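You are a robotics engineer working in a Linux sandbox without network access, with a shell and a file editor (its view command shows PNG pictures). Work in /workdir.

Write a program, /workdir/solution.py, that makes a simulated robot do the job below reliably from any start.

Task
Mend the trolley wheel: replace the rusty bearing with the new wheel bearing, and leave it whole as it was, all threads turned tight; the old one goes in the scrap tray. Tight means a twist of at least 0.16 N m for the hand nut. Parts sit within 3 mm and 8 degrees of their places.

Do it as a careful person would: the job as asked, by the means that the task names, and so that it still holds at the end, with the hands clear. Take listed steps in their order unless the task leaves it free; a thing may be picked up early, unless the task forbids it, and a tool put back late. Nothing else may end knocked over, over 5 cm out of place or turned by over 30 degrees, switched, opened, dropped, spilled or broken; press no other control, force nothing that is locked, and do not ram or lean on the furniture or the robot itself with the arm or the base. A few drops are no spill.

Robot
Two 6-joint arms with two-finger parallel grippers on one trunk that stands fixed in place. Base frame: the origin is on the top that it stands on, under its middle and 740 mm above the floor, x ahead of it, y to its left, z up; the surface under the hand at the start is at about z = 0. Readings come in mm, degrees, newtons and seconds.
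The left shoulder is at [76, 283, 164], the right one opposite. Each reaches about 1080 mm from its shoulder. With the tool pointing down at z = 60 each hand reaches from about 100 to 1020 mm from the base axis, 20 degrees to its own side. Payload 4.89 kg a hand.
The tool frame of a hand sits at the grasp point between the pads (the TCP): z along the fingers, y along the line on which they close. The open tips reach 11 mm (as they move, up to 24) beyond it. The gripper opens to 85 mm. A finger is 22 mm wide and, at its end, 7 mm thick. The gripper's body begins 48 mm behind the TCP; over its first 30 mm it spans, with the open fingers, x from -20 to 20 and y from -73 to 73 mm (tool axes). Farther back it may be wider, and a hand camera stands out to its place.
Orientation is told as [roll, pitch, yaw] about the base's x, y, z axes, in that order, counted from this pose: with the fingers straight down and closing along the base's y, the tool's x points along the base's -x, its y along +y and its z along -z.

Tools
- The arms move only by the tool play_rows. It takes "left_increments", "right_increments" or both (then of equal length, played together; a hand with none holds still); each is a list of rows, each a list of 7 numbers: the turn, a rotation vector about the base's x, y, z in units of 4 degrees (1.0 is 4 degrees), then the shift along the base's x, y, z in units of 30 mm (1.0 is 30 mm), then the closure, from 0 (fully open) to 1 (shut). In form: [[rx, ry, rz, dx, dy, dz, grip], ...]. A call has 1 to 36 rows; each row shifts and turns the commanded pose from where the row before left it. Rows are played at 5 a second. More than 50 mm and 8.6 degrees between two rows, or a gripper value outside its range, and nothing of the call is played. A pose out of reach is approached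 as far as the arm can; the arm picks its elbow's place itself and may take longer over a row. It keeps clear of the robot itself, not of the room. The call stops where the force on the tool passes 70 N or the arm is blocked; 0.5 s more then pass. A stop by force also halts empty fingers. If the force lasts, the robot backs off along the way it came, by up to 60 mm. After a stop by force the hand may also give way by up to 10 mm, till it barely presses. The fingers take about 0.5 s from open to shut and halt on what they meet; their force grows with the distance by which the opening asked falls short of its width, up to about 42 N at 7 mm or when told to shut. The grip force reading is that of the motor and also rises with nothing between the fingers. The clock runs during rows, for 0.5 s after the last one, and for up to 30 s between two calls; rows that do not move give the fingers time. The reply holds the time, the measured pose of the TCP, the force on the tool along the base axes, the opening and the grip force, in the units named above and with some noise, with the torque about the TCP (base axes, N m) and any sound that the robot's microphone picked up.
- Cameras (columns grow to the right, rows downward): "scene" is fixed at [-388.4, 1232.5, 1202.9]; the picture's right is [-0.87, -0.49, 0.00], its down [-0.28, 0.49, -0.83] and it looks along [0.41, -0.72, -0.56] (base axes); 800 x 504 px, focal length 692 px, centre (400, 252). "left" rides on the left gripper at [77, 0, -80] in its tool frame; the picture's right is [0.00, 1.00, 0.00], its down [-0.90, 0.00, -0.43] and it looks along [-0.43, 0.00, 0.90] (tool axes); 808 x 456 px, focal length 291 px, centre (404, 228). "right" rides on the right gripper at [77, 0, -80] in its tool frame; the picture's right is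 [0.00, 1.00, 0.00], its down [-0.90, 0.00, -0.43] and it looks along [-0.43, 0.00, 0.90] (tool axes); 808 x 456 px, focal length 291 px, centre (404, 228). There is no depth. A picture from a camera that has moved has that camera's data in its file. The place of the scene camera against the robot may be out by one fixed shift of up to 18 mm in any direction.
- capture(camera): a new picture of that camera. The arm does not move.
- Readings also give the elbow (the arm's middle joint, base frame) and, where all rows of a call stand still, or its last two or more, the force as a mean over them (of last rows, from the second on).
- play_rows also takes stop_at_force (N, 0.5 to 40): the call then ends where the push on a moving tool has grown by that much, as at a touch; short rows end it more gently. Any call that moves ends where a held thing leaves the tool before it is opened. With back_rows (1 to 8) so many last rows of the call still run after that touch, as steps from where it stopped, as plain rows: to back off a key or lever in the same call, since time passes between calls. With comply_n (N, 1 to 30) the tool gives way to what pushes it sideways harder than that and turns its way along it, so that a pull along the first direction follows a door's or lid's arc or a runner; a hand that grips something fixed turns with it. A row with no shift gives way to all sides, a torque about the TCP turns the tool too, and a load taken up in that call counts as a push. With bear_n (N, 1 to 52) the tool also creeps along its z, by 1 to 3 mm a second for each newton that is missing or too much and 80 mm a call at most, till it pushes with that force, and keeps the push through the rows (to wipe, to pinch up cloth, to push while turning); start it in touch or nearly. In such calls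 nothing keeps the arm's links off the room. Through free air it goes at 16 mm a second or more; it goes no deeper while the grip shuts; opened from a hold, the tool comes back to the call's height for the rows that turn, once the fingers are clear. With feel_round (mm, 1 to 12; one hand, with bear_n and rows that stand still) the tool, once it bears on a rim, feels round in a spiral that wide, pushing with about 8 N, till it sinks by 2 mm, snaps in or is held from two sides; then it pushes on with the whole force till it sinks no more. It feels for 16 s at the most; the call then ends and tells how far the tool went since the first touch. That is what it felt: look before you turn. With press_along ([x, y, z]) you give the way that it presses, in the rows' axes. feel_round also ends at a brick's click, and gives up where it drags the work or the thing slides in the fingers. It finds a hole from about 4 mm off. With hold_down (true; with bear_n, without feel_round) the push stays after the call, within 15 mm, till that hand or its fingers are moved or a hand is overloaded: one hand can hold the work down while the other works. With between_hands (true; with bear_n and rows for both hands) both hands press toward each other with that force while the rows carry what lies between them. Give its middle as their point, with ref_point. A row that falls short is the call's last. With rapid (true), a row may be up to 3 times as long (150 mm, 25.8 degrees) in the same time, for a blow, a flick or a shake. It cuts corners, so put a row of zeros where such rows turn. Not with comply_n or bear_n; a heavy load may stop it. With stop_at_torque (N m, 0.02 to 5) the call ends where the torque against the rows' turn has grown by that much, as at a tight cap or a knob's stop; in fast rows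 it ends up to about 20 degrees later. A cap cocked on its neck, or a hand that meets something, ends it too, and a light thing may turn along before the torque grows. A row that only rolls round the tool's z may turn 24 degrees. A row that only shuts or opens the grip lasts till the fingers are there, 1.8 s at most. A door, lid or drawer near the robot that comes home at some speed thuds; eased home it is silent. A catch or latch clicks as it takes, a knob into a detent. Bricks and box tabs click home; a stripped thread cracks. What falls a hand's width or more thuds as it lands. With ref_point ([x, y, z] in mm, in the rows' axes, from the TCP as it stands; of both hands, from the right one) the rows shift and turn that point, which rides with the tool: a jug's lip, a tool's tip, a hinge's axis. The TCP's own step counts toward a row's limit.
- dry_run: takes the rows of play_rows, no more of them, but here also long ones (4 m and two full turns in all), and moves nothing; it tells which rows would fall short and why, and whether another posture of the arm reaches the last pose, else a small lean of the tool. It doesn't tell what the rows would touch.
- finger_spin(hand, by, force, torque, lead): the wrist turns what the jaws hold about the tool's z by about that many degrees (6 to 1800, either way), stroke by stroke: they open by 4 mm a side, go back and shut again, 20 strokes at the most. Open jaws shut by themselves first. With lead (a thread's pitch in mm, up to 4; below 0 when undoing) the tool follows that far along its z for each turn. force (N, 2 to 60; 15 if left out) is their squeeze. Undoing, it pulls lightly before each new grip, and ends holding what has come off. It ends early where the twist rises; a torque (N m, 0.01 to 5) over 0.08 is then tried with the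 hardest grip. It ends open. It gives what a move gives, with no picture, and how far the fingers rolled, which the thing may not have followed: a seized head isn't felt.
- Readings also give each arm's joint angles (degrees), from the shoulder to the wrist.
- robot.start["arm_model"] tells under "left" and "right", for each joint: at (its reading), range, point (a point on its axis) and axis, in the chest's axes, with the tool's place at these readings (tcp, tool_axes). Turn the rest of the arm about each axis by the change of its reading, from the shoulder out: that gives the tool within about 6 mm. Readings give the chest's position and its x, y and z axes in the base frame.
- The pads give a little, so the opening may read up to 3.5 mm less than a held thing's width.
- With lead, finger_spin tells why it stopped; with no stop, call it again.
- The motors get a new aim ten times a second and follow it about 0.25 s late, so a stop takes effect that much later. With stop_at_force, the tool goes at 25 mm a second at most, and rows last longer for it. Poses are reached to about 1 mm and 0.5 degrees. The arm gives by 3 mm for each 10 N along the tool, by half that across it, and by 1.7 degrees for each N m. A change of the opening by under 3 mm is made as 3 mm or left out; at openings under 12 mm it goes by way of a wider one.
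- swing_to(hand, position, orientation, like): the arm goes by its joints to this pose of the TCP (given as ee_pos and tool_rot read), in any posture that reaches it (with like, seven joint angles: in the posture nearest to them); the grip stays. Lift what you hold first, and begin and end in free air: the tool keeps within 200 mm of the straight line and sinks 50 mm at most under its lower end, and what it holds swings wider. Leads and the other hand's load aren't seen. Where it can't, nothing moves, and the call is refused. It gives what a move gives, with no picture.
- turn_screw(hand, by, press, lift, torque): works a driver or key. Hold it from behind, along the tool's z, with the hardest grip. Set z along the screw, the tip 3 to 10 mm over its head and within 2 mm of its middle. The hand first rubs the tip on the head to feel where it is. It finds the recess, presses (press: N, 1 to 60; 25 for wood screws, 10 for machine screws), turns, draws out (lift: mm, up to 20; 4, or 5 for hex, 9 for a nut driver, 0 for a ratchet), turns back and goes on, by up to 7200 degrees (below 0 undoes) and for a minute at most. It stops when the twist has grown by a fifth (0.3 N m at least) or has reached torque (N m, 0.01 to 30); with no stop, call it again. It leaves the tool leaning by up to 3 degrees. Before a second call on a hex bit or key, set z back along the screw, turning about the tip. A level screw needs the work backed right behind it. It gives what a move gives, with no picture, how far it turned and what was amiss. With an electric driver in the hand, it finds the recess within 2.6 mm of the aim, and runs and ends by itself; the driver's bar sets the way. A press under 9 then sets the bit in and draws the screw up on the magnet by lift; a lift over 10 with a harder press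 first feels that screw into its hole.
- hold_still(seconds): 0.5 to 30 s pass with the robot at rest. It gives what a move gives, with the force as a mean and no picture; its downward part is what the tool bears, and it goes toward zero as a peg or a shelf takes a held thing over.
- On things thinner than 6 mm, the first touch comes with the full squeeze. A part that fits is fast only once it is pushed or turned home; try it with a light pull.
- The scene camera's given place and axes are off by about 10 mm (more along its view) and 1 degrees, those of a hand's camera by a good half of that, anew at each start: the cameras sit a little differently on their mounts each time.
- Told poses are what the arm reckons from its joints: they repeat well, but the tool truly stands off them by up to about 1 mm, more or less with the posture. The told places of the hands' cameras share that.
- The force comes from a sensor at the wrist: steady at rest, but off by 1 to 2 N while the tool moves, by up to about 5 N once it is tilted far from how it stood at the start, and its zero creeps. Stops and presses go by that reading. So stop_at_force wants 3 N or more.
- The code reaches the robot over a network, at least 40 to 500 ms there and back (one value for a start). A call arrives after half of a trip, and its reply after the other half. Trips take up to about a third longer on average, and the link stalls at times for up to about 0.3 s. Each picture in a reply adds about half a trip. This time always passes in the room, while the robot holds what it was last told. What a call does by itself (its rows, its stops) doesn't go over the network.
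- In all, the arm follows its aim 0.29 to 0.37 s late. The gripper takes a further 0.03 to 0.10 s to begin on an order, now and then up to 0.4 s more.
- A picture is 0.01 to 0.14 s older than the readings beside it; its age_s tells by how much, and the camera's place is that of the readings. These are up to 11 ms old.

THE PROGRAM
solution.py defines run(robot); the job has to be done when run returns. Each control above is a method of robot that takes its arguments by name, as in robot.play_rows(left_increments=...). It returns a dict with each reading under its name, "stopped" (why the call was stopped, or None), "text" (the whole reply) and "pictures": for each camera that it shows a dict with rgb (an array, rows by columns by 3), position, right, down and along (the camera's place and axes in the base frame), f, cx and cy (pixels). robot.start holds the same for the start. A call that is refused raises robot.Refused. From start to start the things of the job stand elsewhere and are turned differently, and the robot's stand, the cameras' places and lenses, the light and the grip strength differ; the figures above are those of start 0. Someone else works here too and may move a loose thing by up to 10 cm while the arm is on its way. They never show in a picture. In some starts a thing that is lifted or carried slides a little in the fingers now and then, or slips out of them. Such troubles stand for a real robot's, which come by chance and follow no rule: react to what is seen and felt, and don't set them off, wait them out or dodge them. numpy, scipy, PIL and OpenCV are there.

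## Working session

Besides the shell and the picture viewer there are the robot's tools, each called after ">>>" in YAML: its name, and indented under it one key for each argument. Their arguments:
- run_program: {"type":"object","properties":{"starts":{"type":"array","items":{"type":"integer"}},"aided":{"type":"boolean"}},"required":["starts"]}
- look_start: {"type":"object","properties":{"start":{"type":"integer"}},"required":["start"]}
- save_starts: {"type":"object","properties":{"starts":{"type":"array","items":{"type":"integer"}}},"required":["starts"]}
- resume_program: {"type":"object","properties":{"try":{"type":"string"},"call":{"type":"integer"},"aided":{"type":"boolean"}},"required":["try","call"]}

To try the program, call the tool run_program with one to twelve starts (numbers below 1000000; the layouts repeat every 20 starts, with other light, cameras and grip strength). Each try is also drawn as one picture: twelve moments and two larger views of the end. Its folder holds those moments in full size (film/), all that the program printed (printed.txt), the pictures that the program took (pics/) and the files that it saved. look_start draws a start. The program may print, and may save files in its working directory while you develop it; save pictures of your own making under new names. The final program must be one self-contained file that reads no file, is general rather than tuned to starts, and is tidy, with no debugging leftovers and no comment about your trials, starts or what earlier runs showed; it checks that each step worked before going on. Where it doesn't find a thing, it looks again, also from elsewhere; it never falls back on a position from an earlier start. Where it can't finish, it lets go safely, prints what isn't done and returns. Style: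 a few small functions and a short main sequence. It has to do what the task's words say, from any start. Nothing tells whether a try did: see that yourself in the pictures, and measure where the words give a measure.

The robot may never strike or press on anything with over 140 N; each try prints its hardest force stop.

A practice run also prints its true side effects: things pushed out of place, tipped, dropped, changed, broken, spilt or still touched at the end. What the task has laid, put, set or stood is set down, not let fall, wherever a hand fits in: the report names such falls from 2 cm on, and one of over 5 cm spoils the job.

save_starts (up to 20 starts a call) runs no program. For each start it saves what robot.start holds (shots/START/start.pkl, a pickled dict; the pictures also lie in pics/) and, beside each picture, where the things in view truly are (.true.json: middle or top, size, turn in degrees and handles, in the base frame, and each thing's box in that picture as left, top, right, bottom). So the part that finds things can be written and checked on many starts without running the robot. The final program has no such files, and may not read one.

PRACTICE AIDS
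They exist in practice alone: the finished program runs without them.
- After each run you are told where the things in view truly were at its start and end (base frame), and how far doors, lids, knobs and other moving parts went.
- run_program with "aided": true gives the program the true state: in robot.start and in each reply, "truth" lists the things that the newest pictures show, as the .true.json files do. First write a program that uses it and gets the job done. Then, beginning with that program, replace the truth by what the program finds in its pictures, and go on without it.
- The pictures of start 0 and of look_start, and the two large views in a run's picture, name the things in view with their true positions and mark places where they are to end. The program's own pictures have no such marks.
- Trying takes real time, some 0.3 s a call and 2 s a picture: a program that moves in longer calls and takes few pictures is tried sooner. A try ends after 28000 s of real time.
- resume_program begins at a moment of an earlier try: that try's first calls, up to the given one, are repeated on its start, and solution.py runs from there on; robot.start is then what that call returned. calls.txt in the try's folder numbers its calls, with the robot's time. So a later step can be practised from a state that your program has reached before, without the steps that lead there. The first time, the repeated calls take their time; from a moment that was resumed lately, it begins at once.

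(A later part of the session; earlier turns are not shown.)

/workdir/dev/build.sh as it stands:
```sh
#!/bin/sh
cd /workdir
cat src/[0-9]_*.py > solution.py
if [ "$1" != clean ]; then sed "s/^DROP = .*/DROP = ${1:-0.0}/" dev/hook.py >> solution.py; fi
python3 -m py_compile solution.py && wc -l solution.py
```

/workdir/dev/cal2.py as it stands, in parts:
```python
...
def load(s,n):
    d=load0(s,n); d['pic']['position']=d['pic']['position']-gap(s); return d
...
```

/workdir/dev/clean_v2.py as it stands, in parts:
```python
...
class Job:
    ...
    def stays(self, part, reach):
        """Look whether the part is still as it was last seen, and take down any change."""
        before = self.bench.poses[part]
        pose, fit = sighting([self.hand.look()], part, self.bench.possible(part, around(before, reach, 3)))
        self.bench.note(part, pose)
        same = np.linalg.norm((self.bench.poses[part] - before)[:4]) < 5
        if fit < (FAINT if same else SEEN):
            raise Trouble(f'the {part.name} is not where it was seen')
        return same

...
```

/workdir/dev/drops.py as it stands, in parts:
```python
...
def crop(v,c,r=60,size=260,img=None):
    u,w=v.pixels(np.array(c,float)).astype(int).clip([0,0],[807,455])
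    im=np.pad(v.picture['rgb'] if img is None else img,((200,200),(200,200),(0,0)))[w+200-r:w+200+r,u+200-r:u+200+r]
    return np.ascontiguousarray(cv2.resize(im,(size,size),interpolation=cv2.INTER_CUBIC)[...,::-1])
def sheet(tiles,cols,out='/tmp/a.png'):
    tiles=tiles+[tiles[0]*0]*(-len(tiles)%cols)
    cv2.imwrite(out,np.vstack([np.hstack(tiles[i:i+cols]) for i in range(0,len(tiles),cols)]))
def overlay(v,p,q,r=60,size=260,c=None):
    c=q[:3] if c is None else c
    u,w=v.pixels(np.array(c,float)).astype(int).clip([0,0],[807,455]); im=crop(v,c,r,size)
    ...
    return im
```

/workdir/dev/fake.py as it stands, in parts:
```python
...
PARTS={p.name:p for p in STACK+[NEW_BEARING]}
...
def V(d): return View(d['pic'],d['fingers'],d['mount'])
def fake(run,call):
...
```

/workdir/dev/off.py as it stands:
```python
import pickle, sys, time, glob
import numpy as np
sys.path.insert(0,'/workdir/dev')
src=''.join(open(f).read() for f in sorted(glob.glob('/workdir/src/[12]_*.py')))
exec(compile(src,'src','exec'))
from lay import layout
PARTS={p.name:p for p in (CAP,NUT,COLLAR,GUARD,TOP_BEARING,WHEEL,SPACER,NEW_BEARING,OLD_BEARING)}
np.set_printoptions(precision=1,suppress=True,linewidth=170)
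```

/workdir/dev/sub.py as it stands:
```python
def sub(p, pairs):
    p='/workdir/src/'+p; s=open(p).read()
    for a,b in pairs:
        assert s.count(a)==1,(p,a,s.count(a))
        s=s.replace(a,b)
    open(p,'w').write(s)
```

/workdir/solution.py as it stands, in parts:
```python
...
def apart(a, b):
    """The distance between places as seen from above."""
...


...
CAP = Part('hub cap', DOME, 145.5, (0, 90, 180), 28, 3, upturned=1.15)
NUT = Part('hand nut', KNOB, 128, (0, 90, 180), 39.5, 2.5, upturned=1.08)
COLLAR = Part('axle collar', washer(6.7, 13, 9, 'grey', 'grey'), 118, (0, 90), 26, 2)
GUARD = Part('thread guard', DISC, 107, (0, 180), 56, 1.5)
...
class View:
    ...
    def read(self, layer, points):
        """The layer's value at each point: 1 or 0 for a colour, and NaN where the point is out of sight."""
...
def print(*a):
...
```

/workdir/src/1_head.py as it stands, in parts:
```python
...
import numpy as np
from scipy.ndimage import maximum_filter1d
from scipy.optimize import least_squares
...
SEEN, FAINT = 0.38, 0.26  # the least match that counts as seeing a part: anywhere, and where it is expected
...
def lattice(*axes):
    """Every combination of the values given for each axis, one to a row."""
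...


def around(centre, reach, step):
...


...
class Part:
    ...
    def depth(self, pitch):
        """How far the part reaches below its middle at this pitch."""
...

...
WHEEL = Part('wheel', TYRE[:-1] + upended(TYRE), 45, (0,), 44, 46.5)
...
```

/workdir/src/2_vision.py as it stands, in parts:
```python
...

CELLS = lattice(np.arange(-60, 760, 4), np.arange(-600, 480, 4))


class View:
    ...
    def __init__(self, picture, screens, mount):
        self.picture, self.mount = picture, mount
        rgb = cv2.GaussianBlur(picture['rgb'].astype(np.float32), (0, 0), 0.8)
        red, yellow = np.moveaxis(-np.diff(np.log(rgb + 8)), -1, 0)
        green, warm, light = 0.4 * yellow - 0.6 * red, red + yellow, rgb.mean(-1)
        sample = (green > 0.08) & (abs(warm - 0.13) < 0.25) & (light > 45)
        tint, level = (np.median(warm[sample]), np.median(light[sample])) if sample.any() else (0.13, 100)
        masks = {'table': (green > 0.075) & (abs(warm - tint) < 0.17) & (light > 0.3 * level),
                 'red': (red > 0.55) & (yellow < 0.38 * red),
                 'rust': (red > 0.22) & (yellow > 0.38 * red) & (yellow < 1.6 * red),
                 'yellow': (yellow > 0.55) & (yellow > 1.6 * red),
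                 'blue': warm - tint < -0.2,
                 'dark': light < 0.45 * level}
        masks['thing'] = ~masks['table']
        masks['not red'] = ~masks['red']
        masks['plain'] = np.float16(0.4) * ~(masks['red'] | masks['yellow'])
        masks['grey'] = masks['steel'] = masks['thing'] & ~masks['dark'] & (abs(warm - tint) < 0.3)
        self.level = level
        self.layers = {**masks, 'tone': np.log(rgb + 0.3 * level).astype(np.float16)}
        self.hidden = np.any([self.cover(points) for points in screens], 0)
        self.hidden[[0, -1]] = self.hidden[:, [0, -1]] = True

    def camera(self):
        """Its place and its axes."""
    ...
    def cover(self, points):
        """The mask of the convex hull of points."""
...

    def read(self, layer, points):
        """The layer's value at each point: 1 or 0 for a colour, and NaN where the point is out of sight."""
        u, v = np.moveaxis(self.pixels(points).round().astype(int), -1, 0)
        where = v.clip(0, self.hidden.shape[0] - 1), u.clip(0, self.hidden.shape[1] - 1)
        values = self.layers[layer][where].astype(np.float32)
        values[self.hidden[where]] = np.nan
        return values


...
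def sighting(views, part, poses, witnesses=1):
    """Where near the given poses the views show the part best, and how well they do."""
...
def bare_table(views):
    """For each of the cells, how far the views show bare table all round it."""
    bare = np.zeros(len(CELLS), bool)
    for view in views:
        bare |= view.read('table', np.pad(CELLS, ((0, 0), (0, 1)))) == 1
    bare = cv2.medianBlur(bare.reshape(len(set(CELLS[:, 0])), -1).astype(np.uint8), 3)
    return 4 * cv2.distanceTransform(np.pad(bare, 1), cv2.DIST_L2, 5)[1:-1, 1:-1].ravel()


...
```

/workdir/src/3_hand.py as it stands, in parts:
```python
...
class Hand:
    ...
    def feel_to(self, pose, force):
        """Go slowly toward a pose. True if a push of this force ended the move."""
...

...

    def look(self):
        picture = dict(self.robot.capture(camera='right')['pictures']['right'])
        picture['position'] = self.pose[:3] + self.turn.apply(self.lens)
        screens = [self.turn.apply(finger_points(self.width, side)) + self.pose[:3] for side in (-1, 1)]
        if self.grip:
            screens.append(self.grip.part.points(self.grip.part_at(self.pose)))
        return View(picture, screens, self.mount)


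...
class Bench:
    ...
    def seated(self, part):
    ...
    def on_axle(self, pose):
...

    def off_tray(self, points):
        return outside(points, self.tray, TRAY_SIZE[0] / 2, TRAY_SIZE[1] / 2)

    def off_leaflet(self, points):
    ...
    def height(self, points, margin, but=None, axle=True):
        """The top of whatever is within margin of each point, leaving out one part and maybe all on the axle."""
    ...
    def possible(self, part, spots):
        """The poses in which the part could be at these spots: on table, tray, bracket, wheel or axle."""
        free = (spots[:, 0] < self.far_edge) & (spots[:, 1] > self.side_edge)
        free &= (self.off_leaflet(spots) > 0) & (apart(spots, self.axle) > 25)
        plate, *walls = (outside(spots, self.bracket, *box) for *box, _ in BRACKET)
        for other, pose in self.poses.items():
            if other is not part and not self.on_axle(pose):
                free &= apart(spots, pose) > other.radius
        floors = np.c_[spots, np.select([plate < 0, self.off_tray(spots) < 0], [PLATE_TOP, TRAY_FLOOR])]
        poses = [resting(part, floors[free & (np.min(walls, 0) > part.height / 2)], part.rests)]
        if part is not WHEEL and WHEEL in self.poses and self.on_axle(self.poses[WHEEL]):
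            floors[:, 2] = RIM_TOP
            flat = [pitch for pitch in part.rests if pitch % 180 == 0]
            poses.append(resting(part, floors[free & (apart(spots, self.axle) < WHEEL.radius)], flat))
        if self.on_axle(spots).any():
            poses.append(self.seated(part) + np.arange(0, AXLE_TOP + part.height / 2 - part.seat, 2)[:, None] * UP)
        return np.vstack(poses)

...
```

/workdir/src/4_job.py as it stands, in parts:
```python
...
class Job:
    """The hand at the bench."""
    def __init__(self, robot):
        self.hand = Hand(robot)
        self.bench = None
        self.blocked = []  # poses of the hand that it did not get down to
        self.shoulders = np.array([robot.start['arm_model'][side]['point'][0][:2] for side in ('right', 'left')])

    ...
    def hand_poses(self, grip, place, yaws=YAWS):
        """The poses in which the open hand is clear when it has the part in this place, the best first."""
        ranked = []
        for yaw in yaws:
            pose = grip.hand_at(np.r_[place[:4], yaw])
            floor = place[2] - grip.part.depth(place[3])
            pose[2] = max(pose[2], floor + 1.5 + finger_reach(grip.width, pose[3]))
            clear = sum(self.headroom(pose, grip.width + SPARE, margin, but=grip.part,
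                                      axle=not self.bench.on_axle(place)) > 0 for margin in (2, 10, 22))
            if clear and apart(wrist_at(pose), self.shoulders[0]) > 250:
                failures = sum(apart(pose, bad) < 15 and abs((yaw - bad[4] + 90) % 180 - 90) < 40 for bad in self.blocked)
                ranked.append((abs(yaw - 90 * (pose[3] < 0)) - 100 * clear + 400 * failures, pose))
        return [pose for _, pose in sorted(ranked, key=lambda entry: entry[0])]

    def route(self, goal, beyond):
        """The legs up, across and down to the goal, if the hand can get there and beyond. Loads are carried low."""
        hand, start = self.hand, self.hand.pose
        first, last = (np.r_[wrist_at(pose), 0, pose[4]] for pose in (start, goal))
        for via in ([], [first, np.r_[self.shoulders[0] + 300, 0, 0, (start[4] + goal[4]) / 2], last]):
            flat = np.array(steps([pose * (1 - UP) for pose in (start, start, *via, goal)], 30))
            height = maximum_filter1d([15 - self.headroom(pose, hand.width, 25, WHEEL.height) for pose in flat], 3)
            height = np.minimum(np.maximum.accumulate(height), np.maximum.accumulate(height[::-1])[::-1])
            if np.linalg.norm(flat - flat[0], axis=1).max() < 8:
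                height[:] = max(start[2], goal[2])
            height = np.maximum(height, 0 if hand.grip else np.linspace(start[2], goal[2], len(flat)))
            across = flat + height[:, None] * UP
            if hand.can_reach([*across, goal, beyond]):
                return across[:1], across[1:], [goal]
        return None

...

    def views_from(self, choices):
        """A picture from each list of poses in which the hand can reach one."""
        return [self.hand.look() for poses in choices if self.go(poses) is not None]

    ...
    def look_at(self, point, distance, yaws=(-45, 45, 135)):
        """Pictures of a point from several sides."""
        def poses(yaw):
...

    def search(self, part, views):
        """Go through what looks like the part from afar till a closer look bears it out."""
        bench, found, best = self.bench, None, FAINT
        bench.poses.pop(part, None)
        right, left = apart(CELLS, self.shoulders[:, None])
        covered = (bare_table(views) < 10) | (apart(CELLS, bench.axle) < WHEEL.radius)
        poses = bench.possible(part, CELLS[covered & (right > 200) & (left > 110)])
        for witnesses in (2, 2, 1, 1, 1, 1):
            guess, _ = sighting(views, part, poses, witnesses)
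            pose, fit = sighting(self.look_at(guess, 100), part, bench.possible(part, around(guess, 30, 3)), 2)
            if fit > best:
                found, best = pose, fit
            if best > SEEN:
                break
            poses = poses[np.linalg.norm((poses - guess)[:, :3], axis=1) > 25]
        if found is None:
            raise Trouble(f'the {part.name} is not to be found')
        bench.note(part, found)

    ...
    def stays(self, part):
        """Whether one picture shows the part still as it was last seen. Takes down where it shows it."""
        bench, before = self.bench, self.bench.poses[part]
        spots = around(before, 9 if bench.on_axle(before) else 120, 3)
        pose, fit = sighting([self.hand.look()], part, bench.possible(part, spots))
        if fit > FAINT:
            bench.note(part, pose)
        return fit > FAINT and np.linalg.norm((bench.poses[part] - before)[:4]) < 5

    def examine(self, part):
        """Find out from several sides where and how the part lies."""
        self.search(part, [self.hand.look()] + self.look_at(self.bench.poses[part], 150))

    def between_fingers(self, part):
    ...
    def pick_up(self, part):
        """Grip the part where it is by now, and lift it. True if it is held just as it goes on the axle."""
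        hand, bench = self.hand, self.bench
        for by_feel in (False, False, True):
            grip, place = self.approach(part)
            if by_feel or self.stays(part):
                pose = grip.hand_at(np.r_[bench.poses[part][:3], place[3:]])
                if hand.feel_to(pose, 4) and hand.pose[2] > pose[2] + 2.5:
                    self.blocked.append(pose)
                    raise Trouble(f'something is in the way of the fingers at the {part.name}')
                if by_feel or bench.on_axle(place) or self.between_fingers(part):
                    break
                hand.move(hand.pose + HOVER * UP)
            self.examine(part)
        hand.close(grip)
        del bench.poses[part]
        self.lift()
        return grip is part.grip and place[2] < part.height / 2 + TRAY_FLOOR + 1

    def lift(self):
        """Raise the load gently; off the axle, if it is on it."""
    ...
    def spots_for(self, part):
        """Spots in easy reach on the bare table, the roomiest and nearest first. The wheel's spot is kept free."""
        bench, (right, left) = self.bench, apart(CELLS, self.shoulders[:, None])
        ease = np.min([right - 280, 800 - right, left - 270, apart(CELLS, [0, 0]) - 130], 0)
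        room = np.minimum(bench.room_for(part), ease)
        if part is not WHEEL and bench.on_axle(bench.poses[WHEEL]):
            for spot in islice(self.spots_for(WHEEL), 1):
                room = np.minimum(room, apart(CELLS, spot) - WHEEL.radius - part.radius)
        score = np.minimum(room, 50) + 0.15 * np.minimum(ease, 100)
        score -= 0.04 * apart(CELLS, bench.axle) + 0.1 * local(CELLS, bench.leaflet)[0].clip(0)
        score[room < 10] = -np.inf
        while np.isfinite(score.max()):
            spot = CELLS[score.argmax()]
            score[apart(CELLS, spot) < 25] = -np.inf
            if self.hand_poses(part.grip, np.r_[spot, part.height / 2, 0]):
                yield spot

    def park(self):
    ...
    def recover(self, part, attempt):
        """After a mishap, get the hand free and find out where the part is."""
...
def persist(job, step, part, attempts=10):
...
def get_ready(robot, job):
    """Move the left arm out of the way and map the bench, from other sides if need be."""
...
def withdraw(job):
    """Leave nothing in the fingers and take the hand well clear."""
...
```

```bash
cd /workdir; python3 - <<'E'
exec(open('dev/sub.py').read())
sub('3_hand.py',[("free &= (self.off_leaflet(spots) > 0) & (apart(spots, self.axle) > 25)","free &= (self.off_leaflet(spots) > 15) & (apart(spots, self.axle) > 25)")])
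sub('4_job.py',[("""        self.blocked = []  # poses of the hand that it did not get down to
""","""        self.missed = np.empty((0, 5))  # the poses in which the hand has tried for a part in vain
"""),
("""                failures = sum(apart(pose, bad) < 15 and abs((yaw - bad[4] + 90) % 180 - 90) < 40 for bad in self.blocked)
                ranked.append((abs(yaw - 90 * (pose[3] < 0)) - 100 * clear + 400 * failures, pose))
""","""                misses = (apart(pose, self.missed) < 15) & (abs((yaw - self.missed[:, 4] + 90) % 180 - 90) < 40)
                ranked.append((abs(yaw - 90 * (pose[3] < 0)) - 100 * clear + 400 * misses.sum(), pose))
"""),
("""            if fit > best:
                found, best = pose, fit
""","""            fit *= 0.85 ** (apart(pose, self.missed) < 15).sum()
            if fit > best:
                found, best = pose, fit
"""),
("""                if hand.feel_to(pose, 4) and hand.pose[2] > pose[2] + 2.5:
                    self.blocked.append(pose)
""","""                self.missed = np.vstack([self.missed, pose])
                if hand.feel_to(pose, 4) and hand.pose[2] > pose[2] + 2.5:
"""),
("""        del bench.poses[part]
        self.lift()
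""","""        del bench.poses[part]
        self.missed = self.missed[:0]
        self.lift()
""")])
E
cat > dev/flip.py <<'E'

def _flip_run(robot):
    job = Job(robot); get_ready(robot, job)
    try:
        for part in (CAP, NUT, COLLAR, GUARD):
            persist(job, take_off, part)
        for part in (GUARD, NUT, CAP):
            for n in range(4):
                if part in job.bench.poses and job.bench.poses[part][3] == 180: break
                print('== FLIP', part.name)
                lean = part.lean; part.lean = lambda pitch: lean(pitch + 180)
                try:
                    ways = job.ways_to_grip
                    job.ways_to_grip = lambda p: (w for w in ways(p) if w[0] is not p.grip)
                    job.pick_up(part); job.park()
                except Trouble as e:
                    print('flip trouble', e)
                    with suppress(Trouble): job.recover(part, 1)
                finally: del part.lean; del job.ways_to_grip
            print('== FLIPPED', part.name, job.bench.poses.get(part))
            if part not in job.bench.poses: job.recover(part, 2)
        for part in (GUARD, COLLAR, NUT, CAP):
            persist(job, refit, part)
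        print('The wheel is whole.')
    except Trouble as e: print('Stopped', e)
    withdraw(job)
_run = _flip_run
E
dev/build.sh 0.0 && cat dev/flip.py >> solution.py; cat dev/brief.py; cat dev/sum.py
```

```text
1136 solution.py
import sys,re
L=open('/workdir/runs/%s/log.txt'%sys.argv[1]).read().splitlines(); lo,hi=(int(a) for a in sys.argv[2:4]); call=0; out=[]
for i,l in enumerate(L):
    l=re.sub(r'\s+',' ',l).strip().replace('[ ','[')
    m=re.search(r'(?:call|see|>>) (\d+)',l)
    if m: call=int(m[1])
    if not lo<=call<=hi or l.startswith(('dry:','close','spot_tray')): continue
    if l.startswith('see'):
        if i+1<len(L) and L[i+1].strip().startswith('see') and ' v3' not in l and ' v1' not in l: continue
        l=re.sub(r' \d\.\ds \|.*err','',l)
    l=re.sub(r'^(approach|feel_to)\(.*?\) -> ',r'\1 ',l); l=re.sub(r' w [\d.]+ F.*','',l); l=re.sub(r'^(!! \w+)\(.*\) the',r'\1 the',l)
    out.append(l[:125])
print('\n'.join(out))
import sys,glob,re
for r in sorted(glob.glob('/workdir/runs/%s_start*'%sys.argv[1]),key=lambda r:int(r.split('start')[1])):
    if len(sys.argv)>2 and r.split('start')[1] not in sys.argv[2:]: continue
    print('---',r.split('/')[-1]); last=''; L=open(r+'/log.txt').read().splitlines(); show=0
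    for l in L:
        l=re.sub(r'\s+',' ',l).strip()
        if l.startswith('**'): print('  ',re.sub(r' row.*from','',l)); show=0
        elif l.startswith('!!'):
            m=re.match(r'!! (\w+)\(.*\) (the .*?|there.*?|some.*?) \[.*call (\d+)',l)
            t=(m[1]+': '+m[2]) if m else l[:100]
            if 'not in the fingers' not in t or not last.startswith('**'): print('   !!',t,m[3] if m else '')
        elif l.startswith('== search') and 'new bearing,_) t' in l and not last: pass
        elif l.startswith('== search'): show=1
        elif l.startswith('==') and show: print('      found',prev[4:130]); show=0
        elif l.startswith(('Stopped','The wheel')): print('  ',l[:70])
        if l.startswith('see'): prev=l
        if l.startswith(('**','!!')): last=l
```

>>> run_program:
  starts: [1,2,7,12]
  aided: true

```text
start 1: the program ran to its end; ended at 2641 s after 1918 calls; force stops 0; side effects: none; picture: runs/029_start1/film.png
truly, at the start (base frame, mm): wheel bearing middle [391.0, -49.0, 10.0], turned 136.0 degrees; wheel bearing middle [354.0, 82.0, 98.0], turned -90.0 degrees; thread guard middle [354.0, 82.0, 32.0], turned -90.0 degrees; thread guard middle [354.0, 82.0, 113.0], turned -90.0 degrees; spoked wheel middle [354.0, 82.0, 72.0], turned -90.0 degrees; axle collar middle [354.0, 82.0, 123.0], turned -90.0 degrees; hand nut middle [354.0, 82.0, 135.0], turned -90.0 degrees; hub cap middle [354.0, 82.0, 156.0], turned -90.0 degrees; scrap tray top [260.0, -102.0, 4.0], turned 37.0 degrees; leaflet middle [567.0, 0.0, 133.0], turned -83.0 degrees; light switch rocker middle [736.0, 600.0, 453.0], turned to 7.0 degrees (shut -7.0, open 7.0); scrap tray middle [260.0, -102.0, 15.0], turned 37.0 degrees
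truly, at the end (base frame, mm): wheel bearing middle [391.0, -49.0, 10.0], turned 136.0 degrees; wheel bearing middle [354.0, 82.0, 98.0], turned -90.0 degrees; thread guard middle [354.0, 82.0, 32.0], turned -90.0 degrees; thread guard middle [354.0, 82.0, 113.0], turned -120.0 degrees; spoked wheel middle [354.0, 82.0, 72.0], turned -90.0 degrees; axle collar middle [354.0, 82.0, 123.0], turned -91.0 degrees; hand nut middle [468.0, -332.0, 19.0], turned -135.0 degrees; hub cap middle [372.0, -160.0, 10.0], turned -70.0 degrees; scrap tray top [260.0, -102.0, 4.0], turned 37.0 degrees; leaflet middle [567.0, 0.0, 133.0], turned -83.0 degrees; scrap tray middle [260.0, -102.0, 15.0], turned 37.0 degrees
truly, parts that move: light switch rocker turns from -7 (shut) to 7 (open) degrees: 7 at the start, 7 to 7 on the way, 7 at the end
Stopped the hand nut is out of reach
end t 2641.3 calls 1918 test drops 0 cpu 277

start 2: the program ran to its end; ended at 2660 s after 1855 calls; force stops 0; side effects: none; picture: runs/029_start2/film.png
truly, at the start (base frame, mm): wheel bearing middle [243.0, -84.0, 10.0], turned 74.0 degrees; thread guard middle [204.0, 32.0, 113.0], turned -90.0 degrees; spoked wheel middle [204.0, 32.0, 72.0], turned -90.0 degrees; hand nut middle [204.0, 32.0, 135.0], turned -90.0 degrees; hub cap middle [204.0, 32.0, 156.0], turned -90.0 degrees; leaflet middle [459.0, 124.0, 133.0], turned -93.0 degrees
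truly, at the end (base frame, mm): wheel bearing middle [243.0, -84.0, 10.0], turned 74.0 degrees; thread guard middle [204.0, 32.0, 113.0], turned -75.0 degrees; spoked wheel middle [204.0, 32.0, 72.0], turned -90.0 degrees; axle collar middle [203.0, 32.0, 123.0], turned -119.0 degrees; hand nut middle [139.0, -107.0, 19.0], turned 74.0 degrees; hub cap middle [264.0, 177.0, 10.0], turned -42.0 degrees; scrap tray top [162.0, -270.0, 4.0], turned 132.0 degrees; leaflet middle [459.0, 124.0, 133.0], turned -93.0 degrees; scrap tray middle [162.0, -270.0, 15.0], turned 132.0 degrees
Stopped the hand nut is out of reach
end t 2659.7 calls 1855 test drops 0 cpu 235

start 7: the program ran to its end; ended at 3009 s after 1628 calls; force stops 0; side effects: none; picture: runs/029_start7/film.png
truly, at the start (base frame, mm): wheel bearing middle [18.0, -91.0, 10.0], turned 9.0 degrees; wheel bearing middle [254.0, 82.0, 98.0], turned -90.0 degrees; thread guard middle [254.0, 82.0, 32.0], turned -90.0 degrees; thread guard middle [254.0, 82.0, 113.0], turned -90.0 degrees; spoked wheel middle [254.0, 82.0, 72.0], turned -90.0 degrees; axle collar middle [254.0, 82.0, 123.0], turned -90.0 degrees; hand nut middle [254.0, 82.0, 135.0], turned -90.0 degrees; hub cap middle [254.0, 82.0, 156.0], turned -90.0 degrees; leaflet middle [486.0, 99.0, 133.0], turned -96.0 degrees; light switch rocker middle [636.0, 600.0, 453.0], turned to 7.0 degrees (shut -7.0, open 7.0)
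truly, at the end (base frame, mm): wheel bearing middle [18.0, -91.0, 10.0], turned 9.0 degrees; wheel bearing middle [254.0, 82.0, 98.0], turned -90.0 degrees; thread guard middle [254.0, 82.0, 32.0], turned -90.0 degrees; thread guard middle [254.0, 82.0, 113.0], turned -90.0 degrees; spoked wheel middle [254.0, 82.0, 72.0], turned -90.0 degrees; axle collar middle [254.0, 82.0, 123.0], turned -90.0 degrees; hand nut middle [312.0, 204.0, 20.0], turned -168.0 degrees; hub cap middle [241.0, -72.0, 10.0], turned 82.0 degrees; scrap tray top [251.0, -194.0, 4.0], turned -95.0 degrees; leaflet middle [486.0, 99.0, 133.0], turned -96.0 degrees; scrap tray middle [251.0, -194.0, 15.0], turned -95.0 degrees
truly, parts that move: light switch rocker turns from -7 (shut) to 7 (open) degrees: 7 at the start, 7 to 7 on the way, 7 at the end
Stopped the hand nut is out of reach
end t 3008.6 calls 1628 test drops 0 cpu 241

start 12: the program ran to its end; ended at 2791 s after 1848 calls; force stops 0; side effects: none; picture: runs/029_start12/film.png
truly, at the start (base frame, mm): thread guard middle [254.0, -18.0, 32.0], turned -90.0 degrees; thread guard middle [254.0, -18.0, 113.0], turned -90.0 degrees; spoked wheel middle [254.0, -18.0, 72.0], turned -90.0 degrees; axle collar middle [254.0, -18.0, 123.0], turned -90.0 degrees; hand nut middle [254.0, -18.0, 135.0], turned -90.0 degrees; hub cap middle [254.0, -18.0, 156.0], turned -90.0 degrees; scrap tray top [284.0, -273.0, 4.0], turned -93.0 degrees; leaflet middle [472.0, 43.0, 133.0], turned -98.0 degrees
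truly, at the end (base frame, mm): wheel bearing middle [138.0, -2.0, 10.0], turned 123.0 degrees; thread guard middle [254.0, -18.0, 32.0], turned -90.0 degrees; thread guard middle [254.0, -18.0, 113.0], turned 45.0 degrees; spoked wheel middle [254.0, -18.0, 72.0], turned -90.0 degrees; axle collar middle [254.0, -18.0, 123.0], turned -89.0 degrees; hand nut middle [156.0, 115.0, 19.0], turned 135.0 degrees; hub cap middle [284.0, 150.0, 10.0], turned -33.0 degrees; scrap tray top [284.0, -273.0, 4.0], turned -93.0 degrees; leaflet middle [472.0, 43.0, 133.0], turned -98.0 degrees; scrap tray middle [284.0, -273.0, 15.0], turned -93.0 degrees
Stopped the hand nut is out of reach
end t 2791.0 calls 1848 test drops 0 cpu 260
```

```bash
cd /workdir; python3 dev/brief.py 029_start12 110 420 | head -150
```

```text
see 115 hand nut [159.2 112.7 7.5 0. 15.4] fit 0.59 v1 [-0.8 -0.3 -0.5] tilt 0
== pick_up(axle collar) t 199.0 call 115
approach ('grip0', True, array([254.1, -18.5, 208.6, 0.1, 0. ]))
see 119 axle collar [253. -17.9 122.5 0. 12.1] fit 0.55 v1 [-1. 0.1 -0.5] tilt 0
feel_to False [253.8 -18.6 144.1 0.1 0. ]
feel_to False [253. -18.1 197.7 0.1 0. ]
== set_down(_,0) t 211.6 call 122
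feel_to True [140.3 -107.9 25.9 0. 0. ]
see 129 axle collar [139.9 -107.8 4.5 0. 6.2] fit 0.66 v1 [-0.1 0.2 -0.5] tilt 0
== pick_up(thread guard) t 222.8 call 129
approach ('grip0', True, array([253.6, -17.8, 194.7, -0.3, -0.1]))
see 133 thread guard [253.1 -18.7 112.5 0. 4.9] fit 0.59 v1 [-0.9 -0.7 0.5] tilt 0
feel_to False [253.3 -17.8 128.9 0.2 -0.1]
feel_to False [253.8 -17.5 193.9 0.2 -0.1]
== set_down(_,0) t 235.8 call 136
feel_to True [435.7 -456.2 21.6 -0.2 0. ]
see 143 thread guard [436. -456.5 5.5 0. 8. ] fit 0.72 v1 [0. -0.5 -0.5] tilt 0
== FLIP thread guard
== pick_up(thread guard) t 249.2 call 143
approach ('grip-40', False, array([435.5, -463.4, 89.4, -40. , 90.3]))
see 147 thread guard [436.7 -455.3 5.5 0. -41.8] fit 0.67 v1 [0.7 0.7 -0.5] tilt 0
feel_to False [436.6 -461.8 23.2 -39.9 90. ]
see 149 thread guard [436.6 -454.7 5.5 0. -38.1] fit 0.54 v1 [0.6 1.3 -0.5] tilt 0
feel_to False [436.6 -462.1 38.5 -39.8 89.9]
== set_down(_,0) t 261.2 call 151
feel_to True [440.9 -474.9 28.3 65. -75.4]
see 162 thread guard [439.9 -472. 5.5 180. 30.3] fit 0.47 v1 [-0.1 1. -0.5] tilt 180
== search(thread guard,_) t 296.7 call 172
see 181 thread guard [439.9 -472.6 5.5 180. 12.4] fit 0.62 v3 [-0.1 0.4 -0.5] tilt 180
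== FLIPPED thread guard [439.9 -472.6 5.5 180. 12.4]
== FLIP hand nut
== pick_up(hand nut) t 311.7 call 181
approach ('grip-33', False, array([153.8, 107.2, 91.6, -33. , 44.6]))
see 186 hand nut [159.8 112.8 7.5 0. -20.2] fit 0.52 v1 [-0.2 -0.2 -0.5] tilt 0
feel_to False [154.5 107.8 26.7 -33.3 45.2]
see 188 hand nut [159. 111.7 7.5 0. -16.6] fit 0.53 v1 [-1. -1.3 -0.5] tilt 0
feel_to False [154.7 107.4 41.1 -33.2 45.2]
== set_down(_,0) t 329.2 call 190
feel_to True [173.4 125.3 27.7 56.9 44.4]
see 198 hand nut [158.3 113.9 19.7 90. 45.5] fit 0.57 v1 [0.3 -0.1 -0.3] tilt 90
== FLIP hand nut
== pick_up(hand nut) t 342.9 call 198
approach ('grip-123', False, array([152.1, 108.7, 97. , -33.2, 45.7]))
see 202 hand nut [157.7 114.4 19.7 90. 45.8] fit 0.26 v1 [-0.3 0.4 -0.3] tilt 90
feel_to False [152.4 108.8 30.7 -32.8 45.6]
see 204 hand nut [157.2 112.3 19.7 90. 44.2] fit 0.26 v1 [-0.8 -1.7 -0.3] tilt 90
== search(hand nut,_) t 366.6 call 215
see 215 hand nut [-31.9 32.3 19.7 90. 114.3] fit 0.28 v4 [-169.9 34.3 9.7] tilt 0
see 295 hand nut [-5. 40.5 19.7 90. 286.5] fit 0.15 v3 [-143. 42.5 9.7] tilt 0
see 295 hand nut [-8.2 35.3 19.7 90. 118. ] fit 0.24 v4 [-146.2 37.3 9.7] tilt 0
see 405 hand nut [312. -59.6 19.7 90. 144.1] fit 0.17 v3 [58. -41.6 -12.3] tilt 180
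see 420 hand nut [321.1 -6.9 19.7 90. 182.1] fit 0.24 v3 [67.1 11.1 -12.3] tilt 180
```

```bash
cd /workdir; cat > /tmp/n12.py <<'E'
exec(open('/workdir/dev/drops.py').read())
exec(open('/workdir/dev/fake.py').read())
tiles=[]
for run,lo,hi in (('029_start12',198,215),):
    run='/workdir/runs/'+run
    for f in sorted(glob.glob(run+'/v*.pkl')):
        if not lo<=int(f[-8:-4])<=hi: continue
        d=pickle.load(open(f,'rb')); v=V(d); p=NUT
        q=np.array([158,114,19.7,90,45.])
        q,s=sighting([v],p,q[None])
        print(f[-8:],d['pose'],q,round(s,2),[round(float(t(v,p,q[None],1.2)[0]),2) for t in (halo_match,face_match,line_match)])
        tiles+=[crop(v,q[:3],80),overlay(v,p,q,80)]
sheet(tiles,6)
E
python3 /tmp/n12.py; for s in 1 2 7; do python3 dev/brief.py 029_start$s 140 300 | grep -A28 -m1 "FLIP hand nut"; done
```

```text
0198.pkl [173.7 125.7  92.6  57.1  44.7] [160.8 111.4  19.7  90.   48.3] 0.53 [1.0, 1.0, 0.58]
0202.pkl [152.1 108.7  97.  -33.2  45.7] [158.  113.   19.7  90.   40.7] 0.26 [1.0, 0.72, 0.41]
0204.pkl [152.4 108.8  30.7 -32.8  45.6] [157.3 112.   19.7  90.   42.1] 0.26 [1.0, 0.62, 0.47]
0206.pkl [152.4 109.   96.3 -33.   45.3] [157.3 113.6  19.7  90.   44.2] 0.26 [1.0, 0.72, 0.41]
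0209.pkl [157.2 114.5 169.1   0.1 -45. ] [158.9 112.8  19.7  90.   43.9] 0.43 [1.0, 0.97, 0.49]
0212.pkl [157.6 114.8 168.8   0.   44.9] [157.9 113.6  19.7  90.   44.9] 0.3 [1.0, 0.76, 0.43]
0215.pkl [158.1 114.1 169.8  -0.2 135.1] [159.5 112.3  19.7  90.   44.1] 0.49 [1.0, 0.89, 0.61]
== FLIP hand nut
== pick_up(hand nut) t 301.7 call 176
approach ('grip-33', False, array([323.5, 252.4, 91.9, -33. , 0.1]))
see 180 hand nut [331.5 252.5 7.5 0. 13.6] fit 0.55 v1 [0.5 -0.5 -0.5] tilt 0
feel_to False [323.8 252.7 26.5 -33. 0.1]
see 182 hand nut [329.4 252.2 7.5 0. 14. ] fit 0.62 v1 [-1.6 -0.8 -0.5] tilt 0
feel_to False [323.7 252.7 41.2 -33. 0.1]
== set_down(_,0) t 316.8 call 184
feel_to True [481.7 -345.6 27.3 57.2 -44.8]
see 202 hand nut [467.4 -331.5 19.7 90. 317.3] fit 0.40 v1 [-0.6 0.5 -0.3] tilt 90
== FLIP hand nut
== pick_up(hand nut) t 335.7 call 202
approach ('grip-123', False, array([462.2, -326. , 95.9, -33. , -42.9]))
see 206 hand nut [467. -331.6 19.7 90. 310. ] fit 0.26 v1 [-1. 0.4 -0.3] tilt 90
== search(hand nut,_) t 352.4 call 216
see 225 hand nut [322. 329.4 7.5 0. 0. ] fit 0.00 v3 [-32. 247.4 -24.5] tilt 180
see 234 hand nut [311.1 312. 7.5 0. 0. ] fit 0.00 v3 [-42.9 230. -24.5] tilt 180
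see 243 hand nut [320.2 287.6 7.5 0. 0. ] fit 0.00 v3 [-33.8 205.6 -24.5] tilt 180
see 252 hand nut [367.9 222.5 7.5 0. 0. ] fit 0.00 v3 [13.9 140.5 -24.5] tilt 180
see 252 hand nut [544.1 295.9 19.7 90. 11. ] fit 0.48 v4 [190.1 213.9 -12.3] tilt 180
see 292 hand nut [514.1 265.9 7.5 0. 0. ] fit 0.00 v1 [160.1 183.9 -24.5] tilt 180
== FLIP hand nut
== pick_up(hand nut) t 291.0 call 178
approach ('grip-33', False, array([144.1, -113.5, 91.6, -32.8, 135.2]))
see 182 hand nut [139.5 -108.1 7.5 0. 25.3] fit 0.67 v1 [-0.5 -0.1 -0.5] tilt 0
feel_to False [144.8 -113. 27.3 -32.8 135.2]
see 184 hand nut [140.8 -110. 7.5 0. 29.4] fit 0.60 v1 [0.8 -2. -0.5] tilt 0
feel_to False [144.8 -113.2 42.2 -33.2 135.1]
== set_down(_,0) t 303.1 call 186
feel_to True [158.1 -112.7 26.3 57. -14.8]
see 194 hand nut [139.8 -107.4 19.7 90. -15.5] fit 0.45 v1 [0.8 -0.4 0.7] tilt 90
== FLIP hand nut
== pick_up(hand nut) t 318.5 call 194
approach ('grip-123', False, array([132.6, -106.7, 95.6, -32.9, -15.3]))
see 198 hand nut [203.1 -81. 19.7 90. 257.7] fit 0.40 v1 [-39.9 3. 9.7] tilt 0
== search(hand nut,_) t 334.3 call 208
see 220 hand nut [237.5 66.5 25.7 90. 226.4] fit 0.27 v3 [33.5 34.5 -46.3] tilt 0
see 234 hand nut [230.5 96.5 25.7 90. 250.8] fit 0.27 v3 [26.5 64.5 -46.3] tilt 0
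see 247 hand nut [227.2 -5.4 25.7 90. 305.3] fit 0.18 v3 [23.2 -37.4 -46.3] tilt 0
see 261 hand nut [232.6 5.9 25.7 90. 106. ] fit 0.21 v3 [28.6 -26.1 -46.3] tilt 0
see 273 hand nut [249.9 62.7 19.7 90. 213.2] fit 0.32 v3 [45.9 30.7 -52.3] tilt 0
see 273 hand nut [-54. 7.1 19.7 90. 61.8] fit 0.37 v4 [-193. 114.1 0.7] tilt 90
== FLIP hand nut
== pick_up(hand nut) t 352.8 call 180
approach ('grip-33', False, array([275.7, -76.2, 92.2, -32.9, 89.8]))
see 184 hand nut [276.1 -69.2 7.5 0. 9.2] fit 0.51 v1 [0.1 -1.2 -0.5] tilt 0
feel_to False [276.2 -75.9 26.7 -32.9 89.8]
see 186 hand nut [276.7 -71. 7.5 0. 15.4] fit 0.41 v1 [0.7 -3. -0.5] tilt 0
feel_to False [276. -76.6 41.9 -32.9 89.8]
== set_down(_,0) t 368.3 call 188
feel_to True [311.4 222.3 27. 57.1 104.2]
see 220 hand nut [313.4 202.9 19.7 90. 102.4] fit 0.54 v1 [0.4 -0.1 -0.3] tilt 90
== FLIP hand nut
== pick_up(hand nut) t 394.9 call 220
approach ('grip-90', False, array([313.4, 202.9, 98.2, -0.1, 102.3]))
see 224 hand nut [313.2 203.4 19.7 90. 103.2] fit 0.38 v1 [0.2 0.4 -0.3] tilt 90
feel_to False [313.2 203.5 33.5 -0.1 102.3]
see 226 hand nut [313.4 203.5 19.7 90. 103.4] fit 0.27 v1 [0.4 0.5 -0.3] tilt 90
!! feel_to the hand nut is not in the fingers [313.6 204.2 52.1 0. 102.3] 31.7 call 228
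flip trouble the hand nut is not in the fingers
== recover(hand nut,1) t 409.2 call 228
feel_to False [312.9 203.5 113.5 0.1 102.3]
== search(hand nut,_) t 452.4 call 254
see 268 hand nut [286.9 116.7 25.7 90. 47.5] fit 0.27 v3 [32.9 34.7 -6.3] tilt 180
see 283 hand nut [322.5 63.7 19.7 90. 150.2] fit 0.20 v3 [68.5 -18.3 -12.3] tilt 180
see 297 hand nut [274.8 39.7 25.7 90. 101.3] fit 0.20 v3 [20.8 -42.3 -6.3] tilt 180
```

View /tmp/a.png

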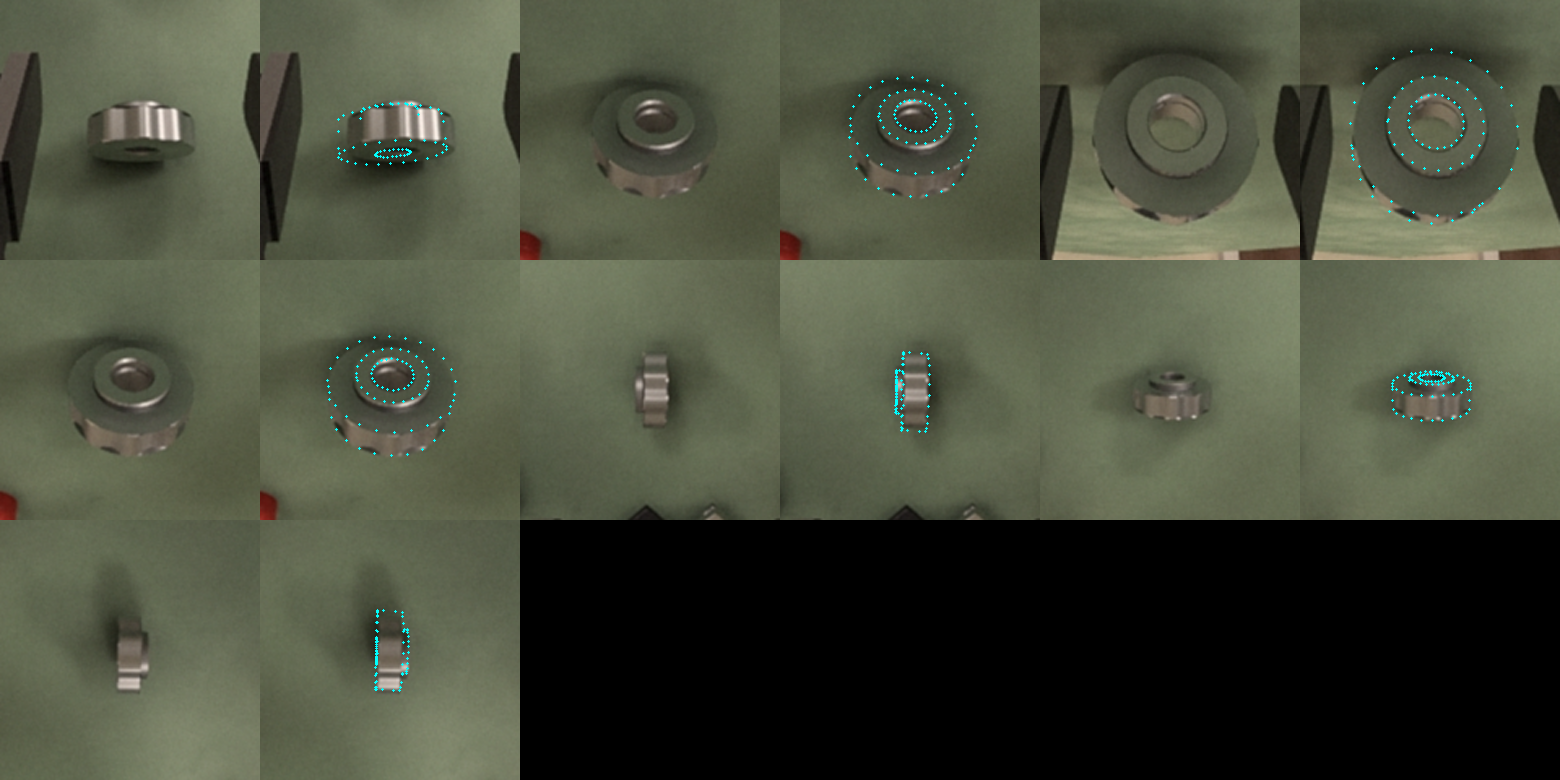

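```bash
cd /workdir; grep -n "def bare_table" src/*; python3 - <<'E'
exec(open('dev/sub.py').read())
sub('2_vision.py',[("""    bare = cv2.medianBlur(bare.reshape(len(set(CELLS[:, 0])), -1).astype(np.uint8), 3)
    return 4 * cv2.distanceTransform(np.pad(bare, 1), cv2.DIST_L2, 5)[1:-1, 1:-1].ravel()
""","""    bare = cv2.medianBlur(bare.reshape(GRID).astype(np.uint8), 3)
    return 4 * cv2.distanceTransform(np.pad(bare, 1), cv2.DIST_L2, 5)[1:-1, 1:-1].ravel()


def occupied(views, height):
    \"\"\"For each of the cells, whether most of the views show some thing close to it at this height.\"\"\"
    points = np.pad(CELLS, ((0, 0), (0, 1)), constant_values=height)
    votes = np.nansum([view.read('thing', points) - 0.5 for view in views], 0)
    return maximum_filter(votes.reshape(GRID), 5).ravel() > 0
"""),
("""CELLS = lattice(np.arange(-60, 760, 4), np.arange(-600, 480, 4))
""","""GRID = 205, 270
CELLS = 4 * lattice(*map(range, GRID)) - [60, 600]
""")])
sub('1_head.py',[("import maximum_filter1d","import maximum_filter")])
sub('4_job.py',[("maximum_filter1d(","maximum_filter("),
("""    def search(self, part, views):
        \"\"\"Go through what looks like the part from afar till a closer look bears it out.\"\"\"
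        bench, found, best = self.bench, None, FAINT
        bench.poses.pop(part, None)
        right, left = apart(CELLS, self.shoulders[:, None])
        covered = (bare_table(views) < 10) | (apart(CELLS, bench.axle) < WHEEL.radius)
        poses = bench.possible(part, CELLS[covered & (right > 200) & (left > 110)])
""","""    def search(self, part, views, where=True):
        \"\"\"Go through what looks like the part from afar, in these cells, till a closer look bears it out.\"\"\"
        bench, found, best = self.bench, None, FAINT
        bench.poses.pop(part, None)
        right, left = apart(CELLS, self.shoulders[:, None])
        taken = np.any([occupied(views, 2 * part.depth(pitch) - 2) for pitch in part.rests], 0)
        taken |= apart(CELLS, bench.axle) < WHEEL.radius
        poses = bench.possible(part, CELLS[where & taken & (right > 200) & (left > 110)])
"""),
("""        \"\"\"Whether one picture shows the part still as it was last seen. Takes down where it shows it.\"\"\"
        bench, before = self.bench, self.bench.poses[part]
        spots = around(before, 9 if bench.on_axle(before) else 120, 3)
        pose, fit = sighting([self.hand.look()], part, bench.possible(part, spots))
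        if fit > FAINT:
""","""        \"\"\"Whether one picture shows the part still as it was last seen. Takes down just where it shows it.\"\"\"
        bench, before = self.bench, self.bench.poses[part]
        pose, fit = sighting([self.hand.look()], part, bench.possible(part, around(before, 9, 3)))
        if fit > FAINT:
"""),
("""        self.search(part, [self.hand.look()] + self.look_at(self.bench.poses[part], 150))
""","""        before = self.bench.poses[part]
        self.search(part, [self.hand.look()] + self.look_at(before, 150), apart(CELLS, before) < 130)
""")])
E
cat > /tmp/n13.py <<'E'
exec(open('/workdir/dev/fake.py').read())
from multiprocessing import Pool
TRUE={'hub cap':'hub cap','hand nut':'hand nut','axle collar':'axle collar','thread guard':'thread guard','upper bearing':'wheel bearing','wheel':'spoked wheel','spacer':'spacer tube','rusty bearing':'rusty bearing','new bearing':'wheel bearing'}
def ev(pat,limit):
    for run in sorted(glob.glob('/workdir/runs/'+pat)):
        L=open(run+'/log.txt').read(); k=0
        for m in re.finditer(r'== search\((.*?),_.*?\) t \S+ call (\d+)\n(?:.*dry.*\n)*\s+see \d+ .* v(\d+)',L):
            if int(m[3])>=6 and k<limit: k+=1; yield run,m[1],int(m[2]),int(m[3])
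def one(e):
    run,name,n,nv=e; p=PARTS[name]
    fs=[f for f in sorted(glob.glob(run+'/v*.pkl')) if int(f[-8:-4])<=n]
    fs=fs[-nv:] if nv!=7 else fs[-8:-1]
    ds=[pickle.load(open(f,'rb')) for f in fs]; vs=[V(d) for d in ds]; job=fake(run,n); b=job.bench; b.poses.pop(p,None)
    T=[np.array(o['centre']) for d in ds for o in d['truth'] if o['name']==TRUE[name]]
    for q,pose in list(b.poses.items()):
        if q is not p and not b.on_axle(pose) and any(apart(pose,t)<5 for t in T) and TRUE[q.name]!=TRUE[name]: del b.poses[q]
    t0=time.time(); right,left=apart(CELLS,job.shoulders[:,None])
    taken=np.any([occupied(vs,2*p.depth(pitch)-2) for pitch in p.rests],0)|(apart(CELLS,b.axle)<62)
    P=b.possible(p,CELLS[taken&(right>200)&(left>110)]); N=len(P); out=[]
    for w in WS:
        g,f=sighting(vs,p,P,w); hit=any(np.linalg.norm(t-g[:3])<25 for t in T)
        out.append('%s%.2f t%d'%('*' if hit else str((g[:2]).round()),f,g[3]))
        if hit: break
        P=P[np.linalg.norm((P-g)[:,:3],axis=1)>25]
    return '%s %d %s N=%d %.0fs %s'%(run[-11:],n,name,N,time.time()-t0,' '.join(out))
WS=eval(sys.argv[3]) if len(sys.argv)>3 else (2,2,1,1,1,1)
for l in Pool(2).imap(one,list(ev(sys.argv[1],int(sys.argv[2])))): print(l)
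E
python3 /tmp/n13.py '029_start*' 4
```

```text
src/2_vision.py:162:def bare_table(views):
/029_start1 32 new bearing N=153556 14s *0.70 t0
/029_start1 329 hand nut N=152587 45s [421. 135.]0.53 t90 [368. 189.]0.50 t90 [398.  39.]0.58 t90 [369.  60.]0.56 t90 [335. 114.]0.54 t90 [410. 113.]0.52 t90
/029_start1 425 hand nut N=153161 44s [422. 134.]0.53 t90 [385. 132.]0.54 t90 [374.  67.]0.57 t90 [398.  40.]0.56 t90 [415. 102.]0.55 t90 [334. 115.]0.53 t90
/029_start1 1053 hand nut N=145069 44s [367. 190.]0.53 t180 [422. 134.]0.51 t90 [382.  30.]0.62 t90 [337. 113.]0.60 t180 [329. 139.]0.57 t90 [665. 310.]0.50 t180
029_start12 31 new bearing N=112870 10s *0.65 t0
029_start12 471 hand nut N=123857 40s [285.  34.]0.57 t90 [299.  19.]0.53 t90 [239. -57.]0.56 t90 [313. -20.]0.56 t90 [208.  12.]0.56 t90 [221.  35.]0.54 t90
029_start12 574 hand nut N=122471 38s [303.  32.]0.53 t90 [308.   3.]0.47 t90 [233. -45.]0.61 t90 [312. -21.]0.54 t90 [184.  14.]0.54 t90 [211.  14.]0.50 t90
029_start12 679 hand nut N=122331 37s [302.  36.]0.52 t90 [227.  35.]0.48 t90 [308.   5.]0.58 t90 [241. -57.]0.57 t90 [208.  12.]0.55 t90 [312. -20.]0.56 t90
/029_start2 31 new bearing N=88642 10s *0.79 t0
/029_start2 381 hand nut N=93973 30s [254.  74.]0.48 t90 [135.  31.]0.44 t90 [229. -26.]0.58 t90 [185.  67.]0.54 t90 [258.  45.]0.53 t90 [140.  59.]0.49 t90
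/029_start2 489 hand nut N=93301 30s [254.  73.]0.47 t90 [256.  19.]0.45 t90 [185.  66.]0.58 t90 [226. -28.]0.58 t90 [257.  47.]0.55 t90 [235.  83.]0.55 t90
/029_start2 599 hand nut N=93567 32s [255.  72.]0.48 t90 [135.  29.]0.44 t90 [235.  83.]0.64 t90 [228. -27.]0.57 t90 [185.  65.]0.55 t90 [229.   5.]0.54 t90
/029_start7 31 new bearing N=111270 10s *0.50 t0
/029_start7 254 hand nut N=131721 42s [301. 129.]0.57 t90 [313.  97.]0.48 t90 [285.  30.]0.63 t90 [200.  38.]0.56 t90 [284. 129.]0.62 t90 [246. 106.]0.58 t90
/029_start7 358 hand nut N=124861 43s [301. 130.]0.58 t90 [312.  94.]0.50 t90 [282.  27.]0.63 t90 [248. 108.]0.58 t90 [281. 131.]0.56 t90 [221.  41.]0.52 t90
/029_start7 458 hand nut N=124329 14s [302. 128.]0.56 t90 *0.49 t90
```

```bash
cd /workdir; python3 - <<'E'
exec(open('dev/sub.py').read())
sub('2_vision.py',[("""        self.hidden[[0, -1]] = self.hidden[:, [0, -1]] = True
""","""        self.hidden[[0, -1]] = self.hidden[:, [0, -1]] = True
        self.wheel = np.zeros_like(self.hidden)  # where the wheel on the axle hides what is lower
"""),
("""        values[self.hidden[where]] = np.nan
""","""        values[self.hidden[where] | self.wheel[where] & (points[..., 2] < WHEEL.seat - WHEEL.height / 2)] = np.nan
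""")])
sub('3_hand.py',[("""    def off_tray(self, points):""","""    def has_wheel(self):
        return WHEEL in self.poses and self.on_axle(self.poses[WHEEL])

    def off_tray(self, points):"""),
("if part is not WHEEL and WHEEL in self.poses and self.on_axle(self.poses[WHEEL]):","if part is not WHEEL and self.has_wheel():")])
s=open('src/4_job.py').read().replace('self.hand.look()','self.look()'); open('src/4_job.py','w').write(s)
sub('4_job.py',[("""    def views_from(self, choices):""","""    def look(self):
        view = self.hand.look()
        if self.bench and self.bench.has_wheel():
            view.wheel = view.cover(WHEEL.points(self.bench.seated(WHEEL)))
        return view

    def views_from(self, choices):"""),
("if part is not WHEEL and bench.on_axle(bench.poses[WHEEL]):","if part is not WHEEL and bench.has_wheel():")])
s=open('/tmp/n13.py').read().replace("    t0=time.time();","    for v in vs:\n        if b.has_wheel() and n>40: v.wheel=v.cover(WHEEL.points(b.seated(WHEEL)))\n    t0=time.time();"); open('/tmp/n13.py','w').write(s)
E
grep -n "\.read(" src/*; python3 /tmp/n13.py '029_start*' 3
```

```text
src/2_vision.py:69:            seen = np.hstack([view.read(name, placed(points, places[batch])) for view in views])
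src/2_vision.py:90:        values[colours == name] = view.read(name, points[colours == name])
src/2_vision.py:101:    return 1 - 0.7 * np.nansum(view.read(part.colours[0], points), 1) / len(ring)
src/2_vision.py:114:    tones = [view.read('tone', poses[which, :3] + np.einsum('nij,nj->ni', turns.as_matrix()[which], points))
src/2_vision.py:123:    coloured = np.nansum(view.read(part.colours[0], poses[:, None, :3] + probe), 1) > 0
src/2_vision.py:168:        bare |= view.read('table', np.pad(CELLS, ((0, 0), (0, 1)))) == 1
src/2_vision.py:176:    votes = np.nansum([view.read('thing', points) - 0.5 for view in views], 0)
/029_start1 32 new bearing N=153556 14s *0.70 t0
/029_start1 329 hand nut N=150553 43s [358. 116.]0.43 t180 [-16.  43.]0.38 t90 [673. 308.]0.51 t180 [660. 182.]0.49 t90 [708. 170.]0.49 t90 [-28. -44.]0.45 t90
/029_start1 425 hand nut N=151787 35s [369. 113.]0.43 t180 [-14. -45.]0.38 t90 [673. 309.]0.53 t180 [707. 170.]0.45 t90 *0.41 t90
029_start12 31 new bearing N=112870 10s *0.65 t0
029_start12 471 hand nut N=121363 7s *0.45 t90
029_start12 574 hand nut N=119475 6s *0.46 t90
/029_start2 31 new bearing N=88642 10s *0.79 t0
/029_start2 381 hand nut N=91677 5s *0.45 t90
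/029_start2 489 hand nut N=90837 5s *0.47 t90
/029_start7 31 new bearing N=111270 10s *0.50 t0
/029_start7 254 hand nut N=128833 7s *0.48 t90
/029_start7 358 hand nut N=122311 4s *0.48 t90
```

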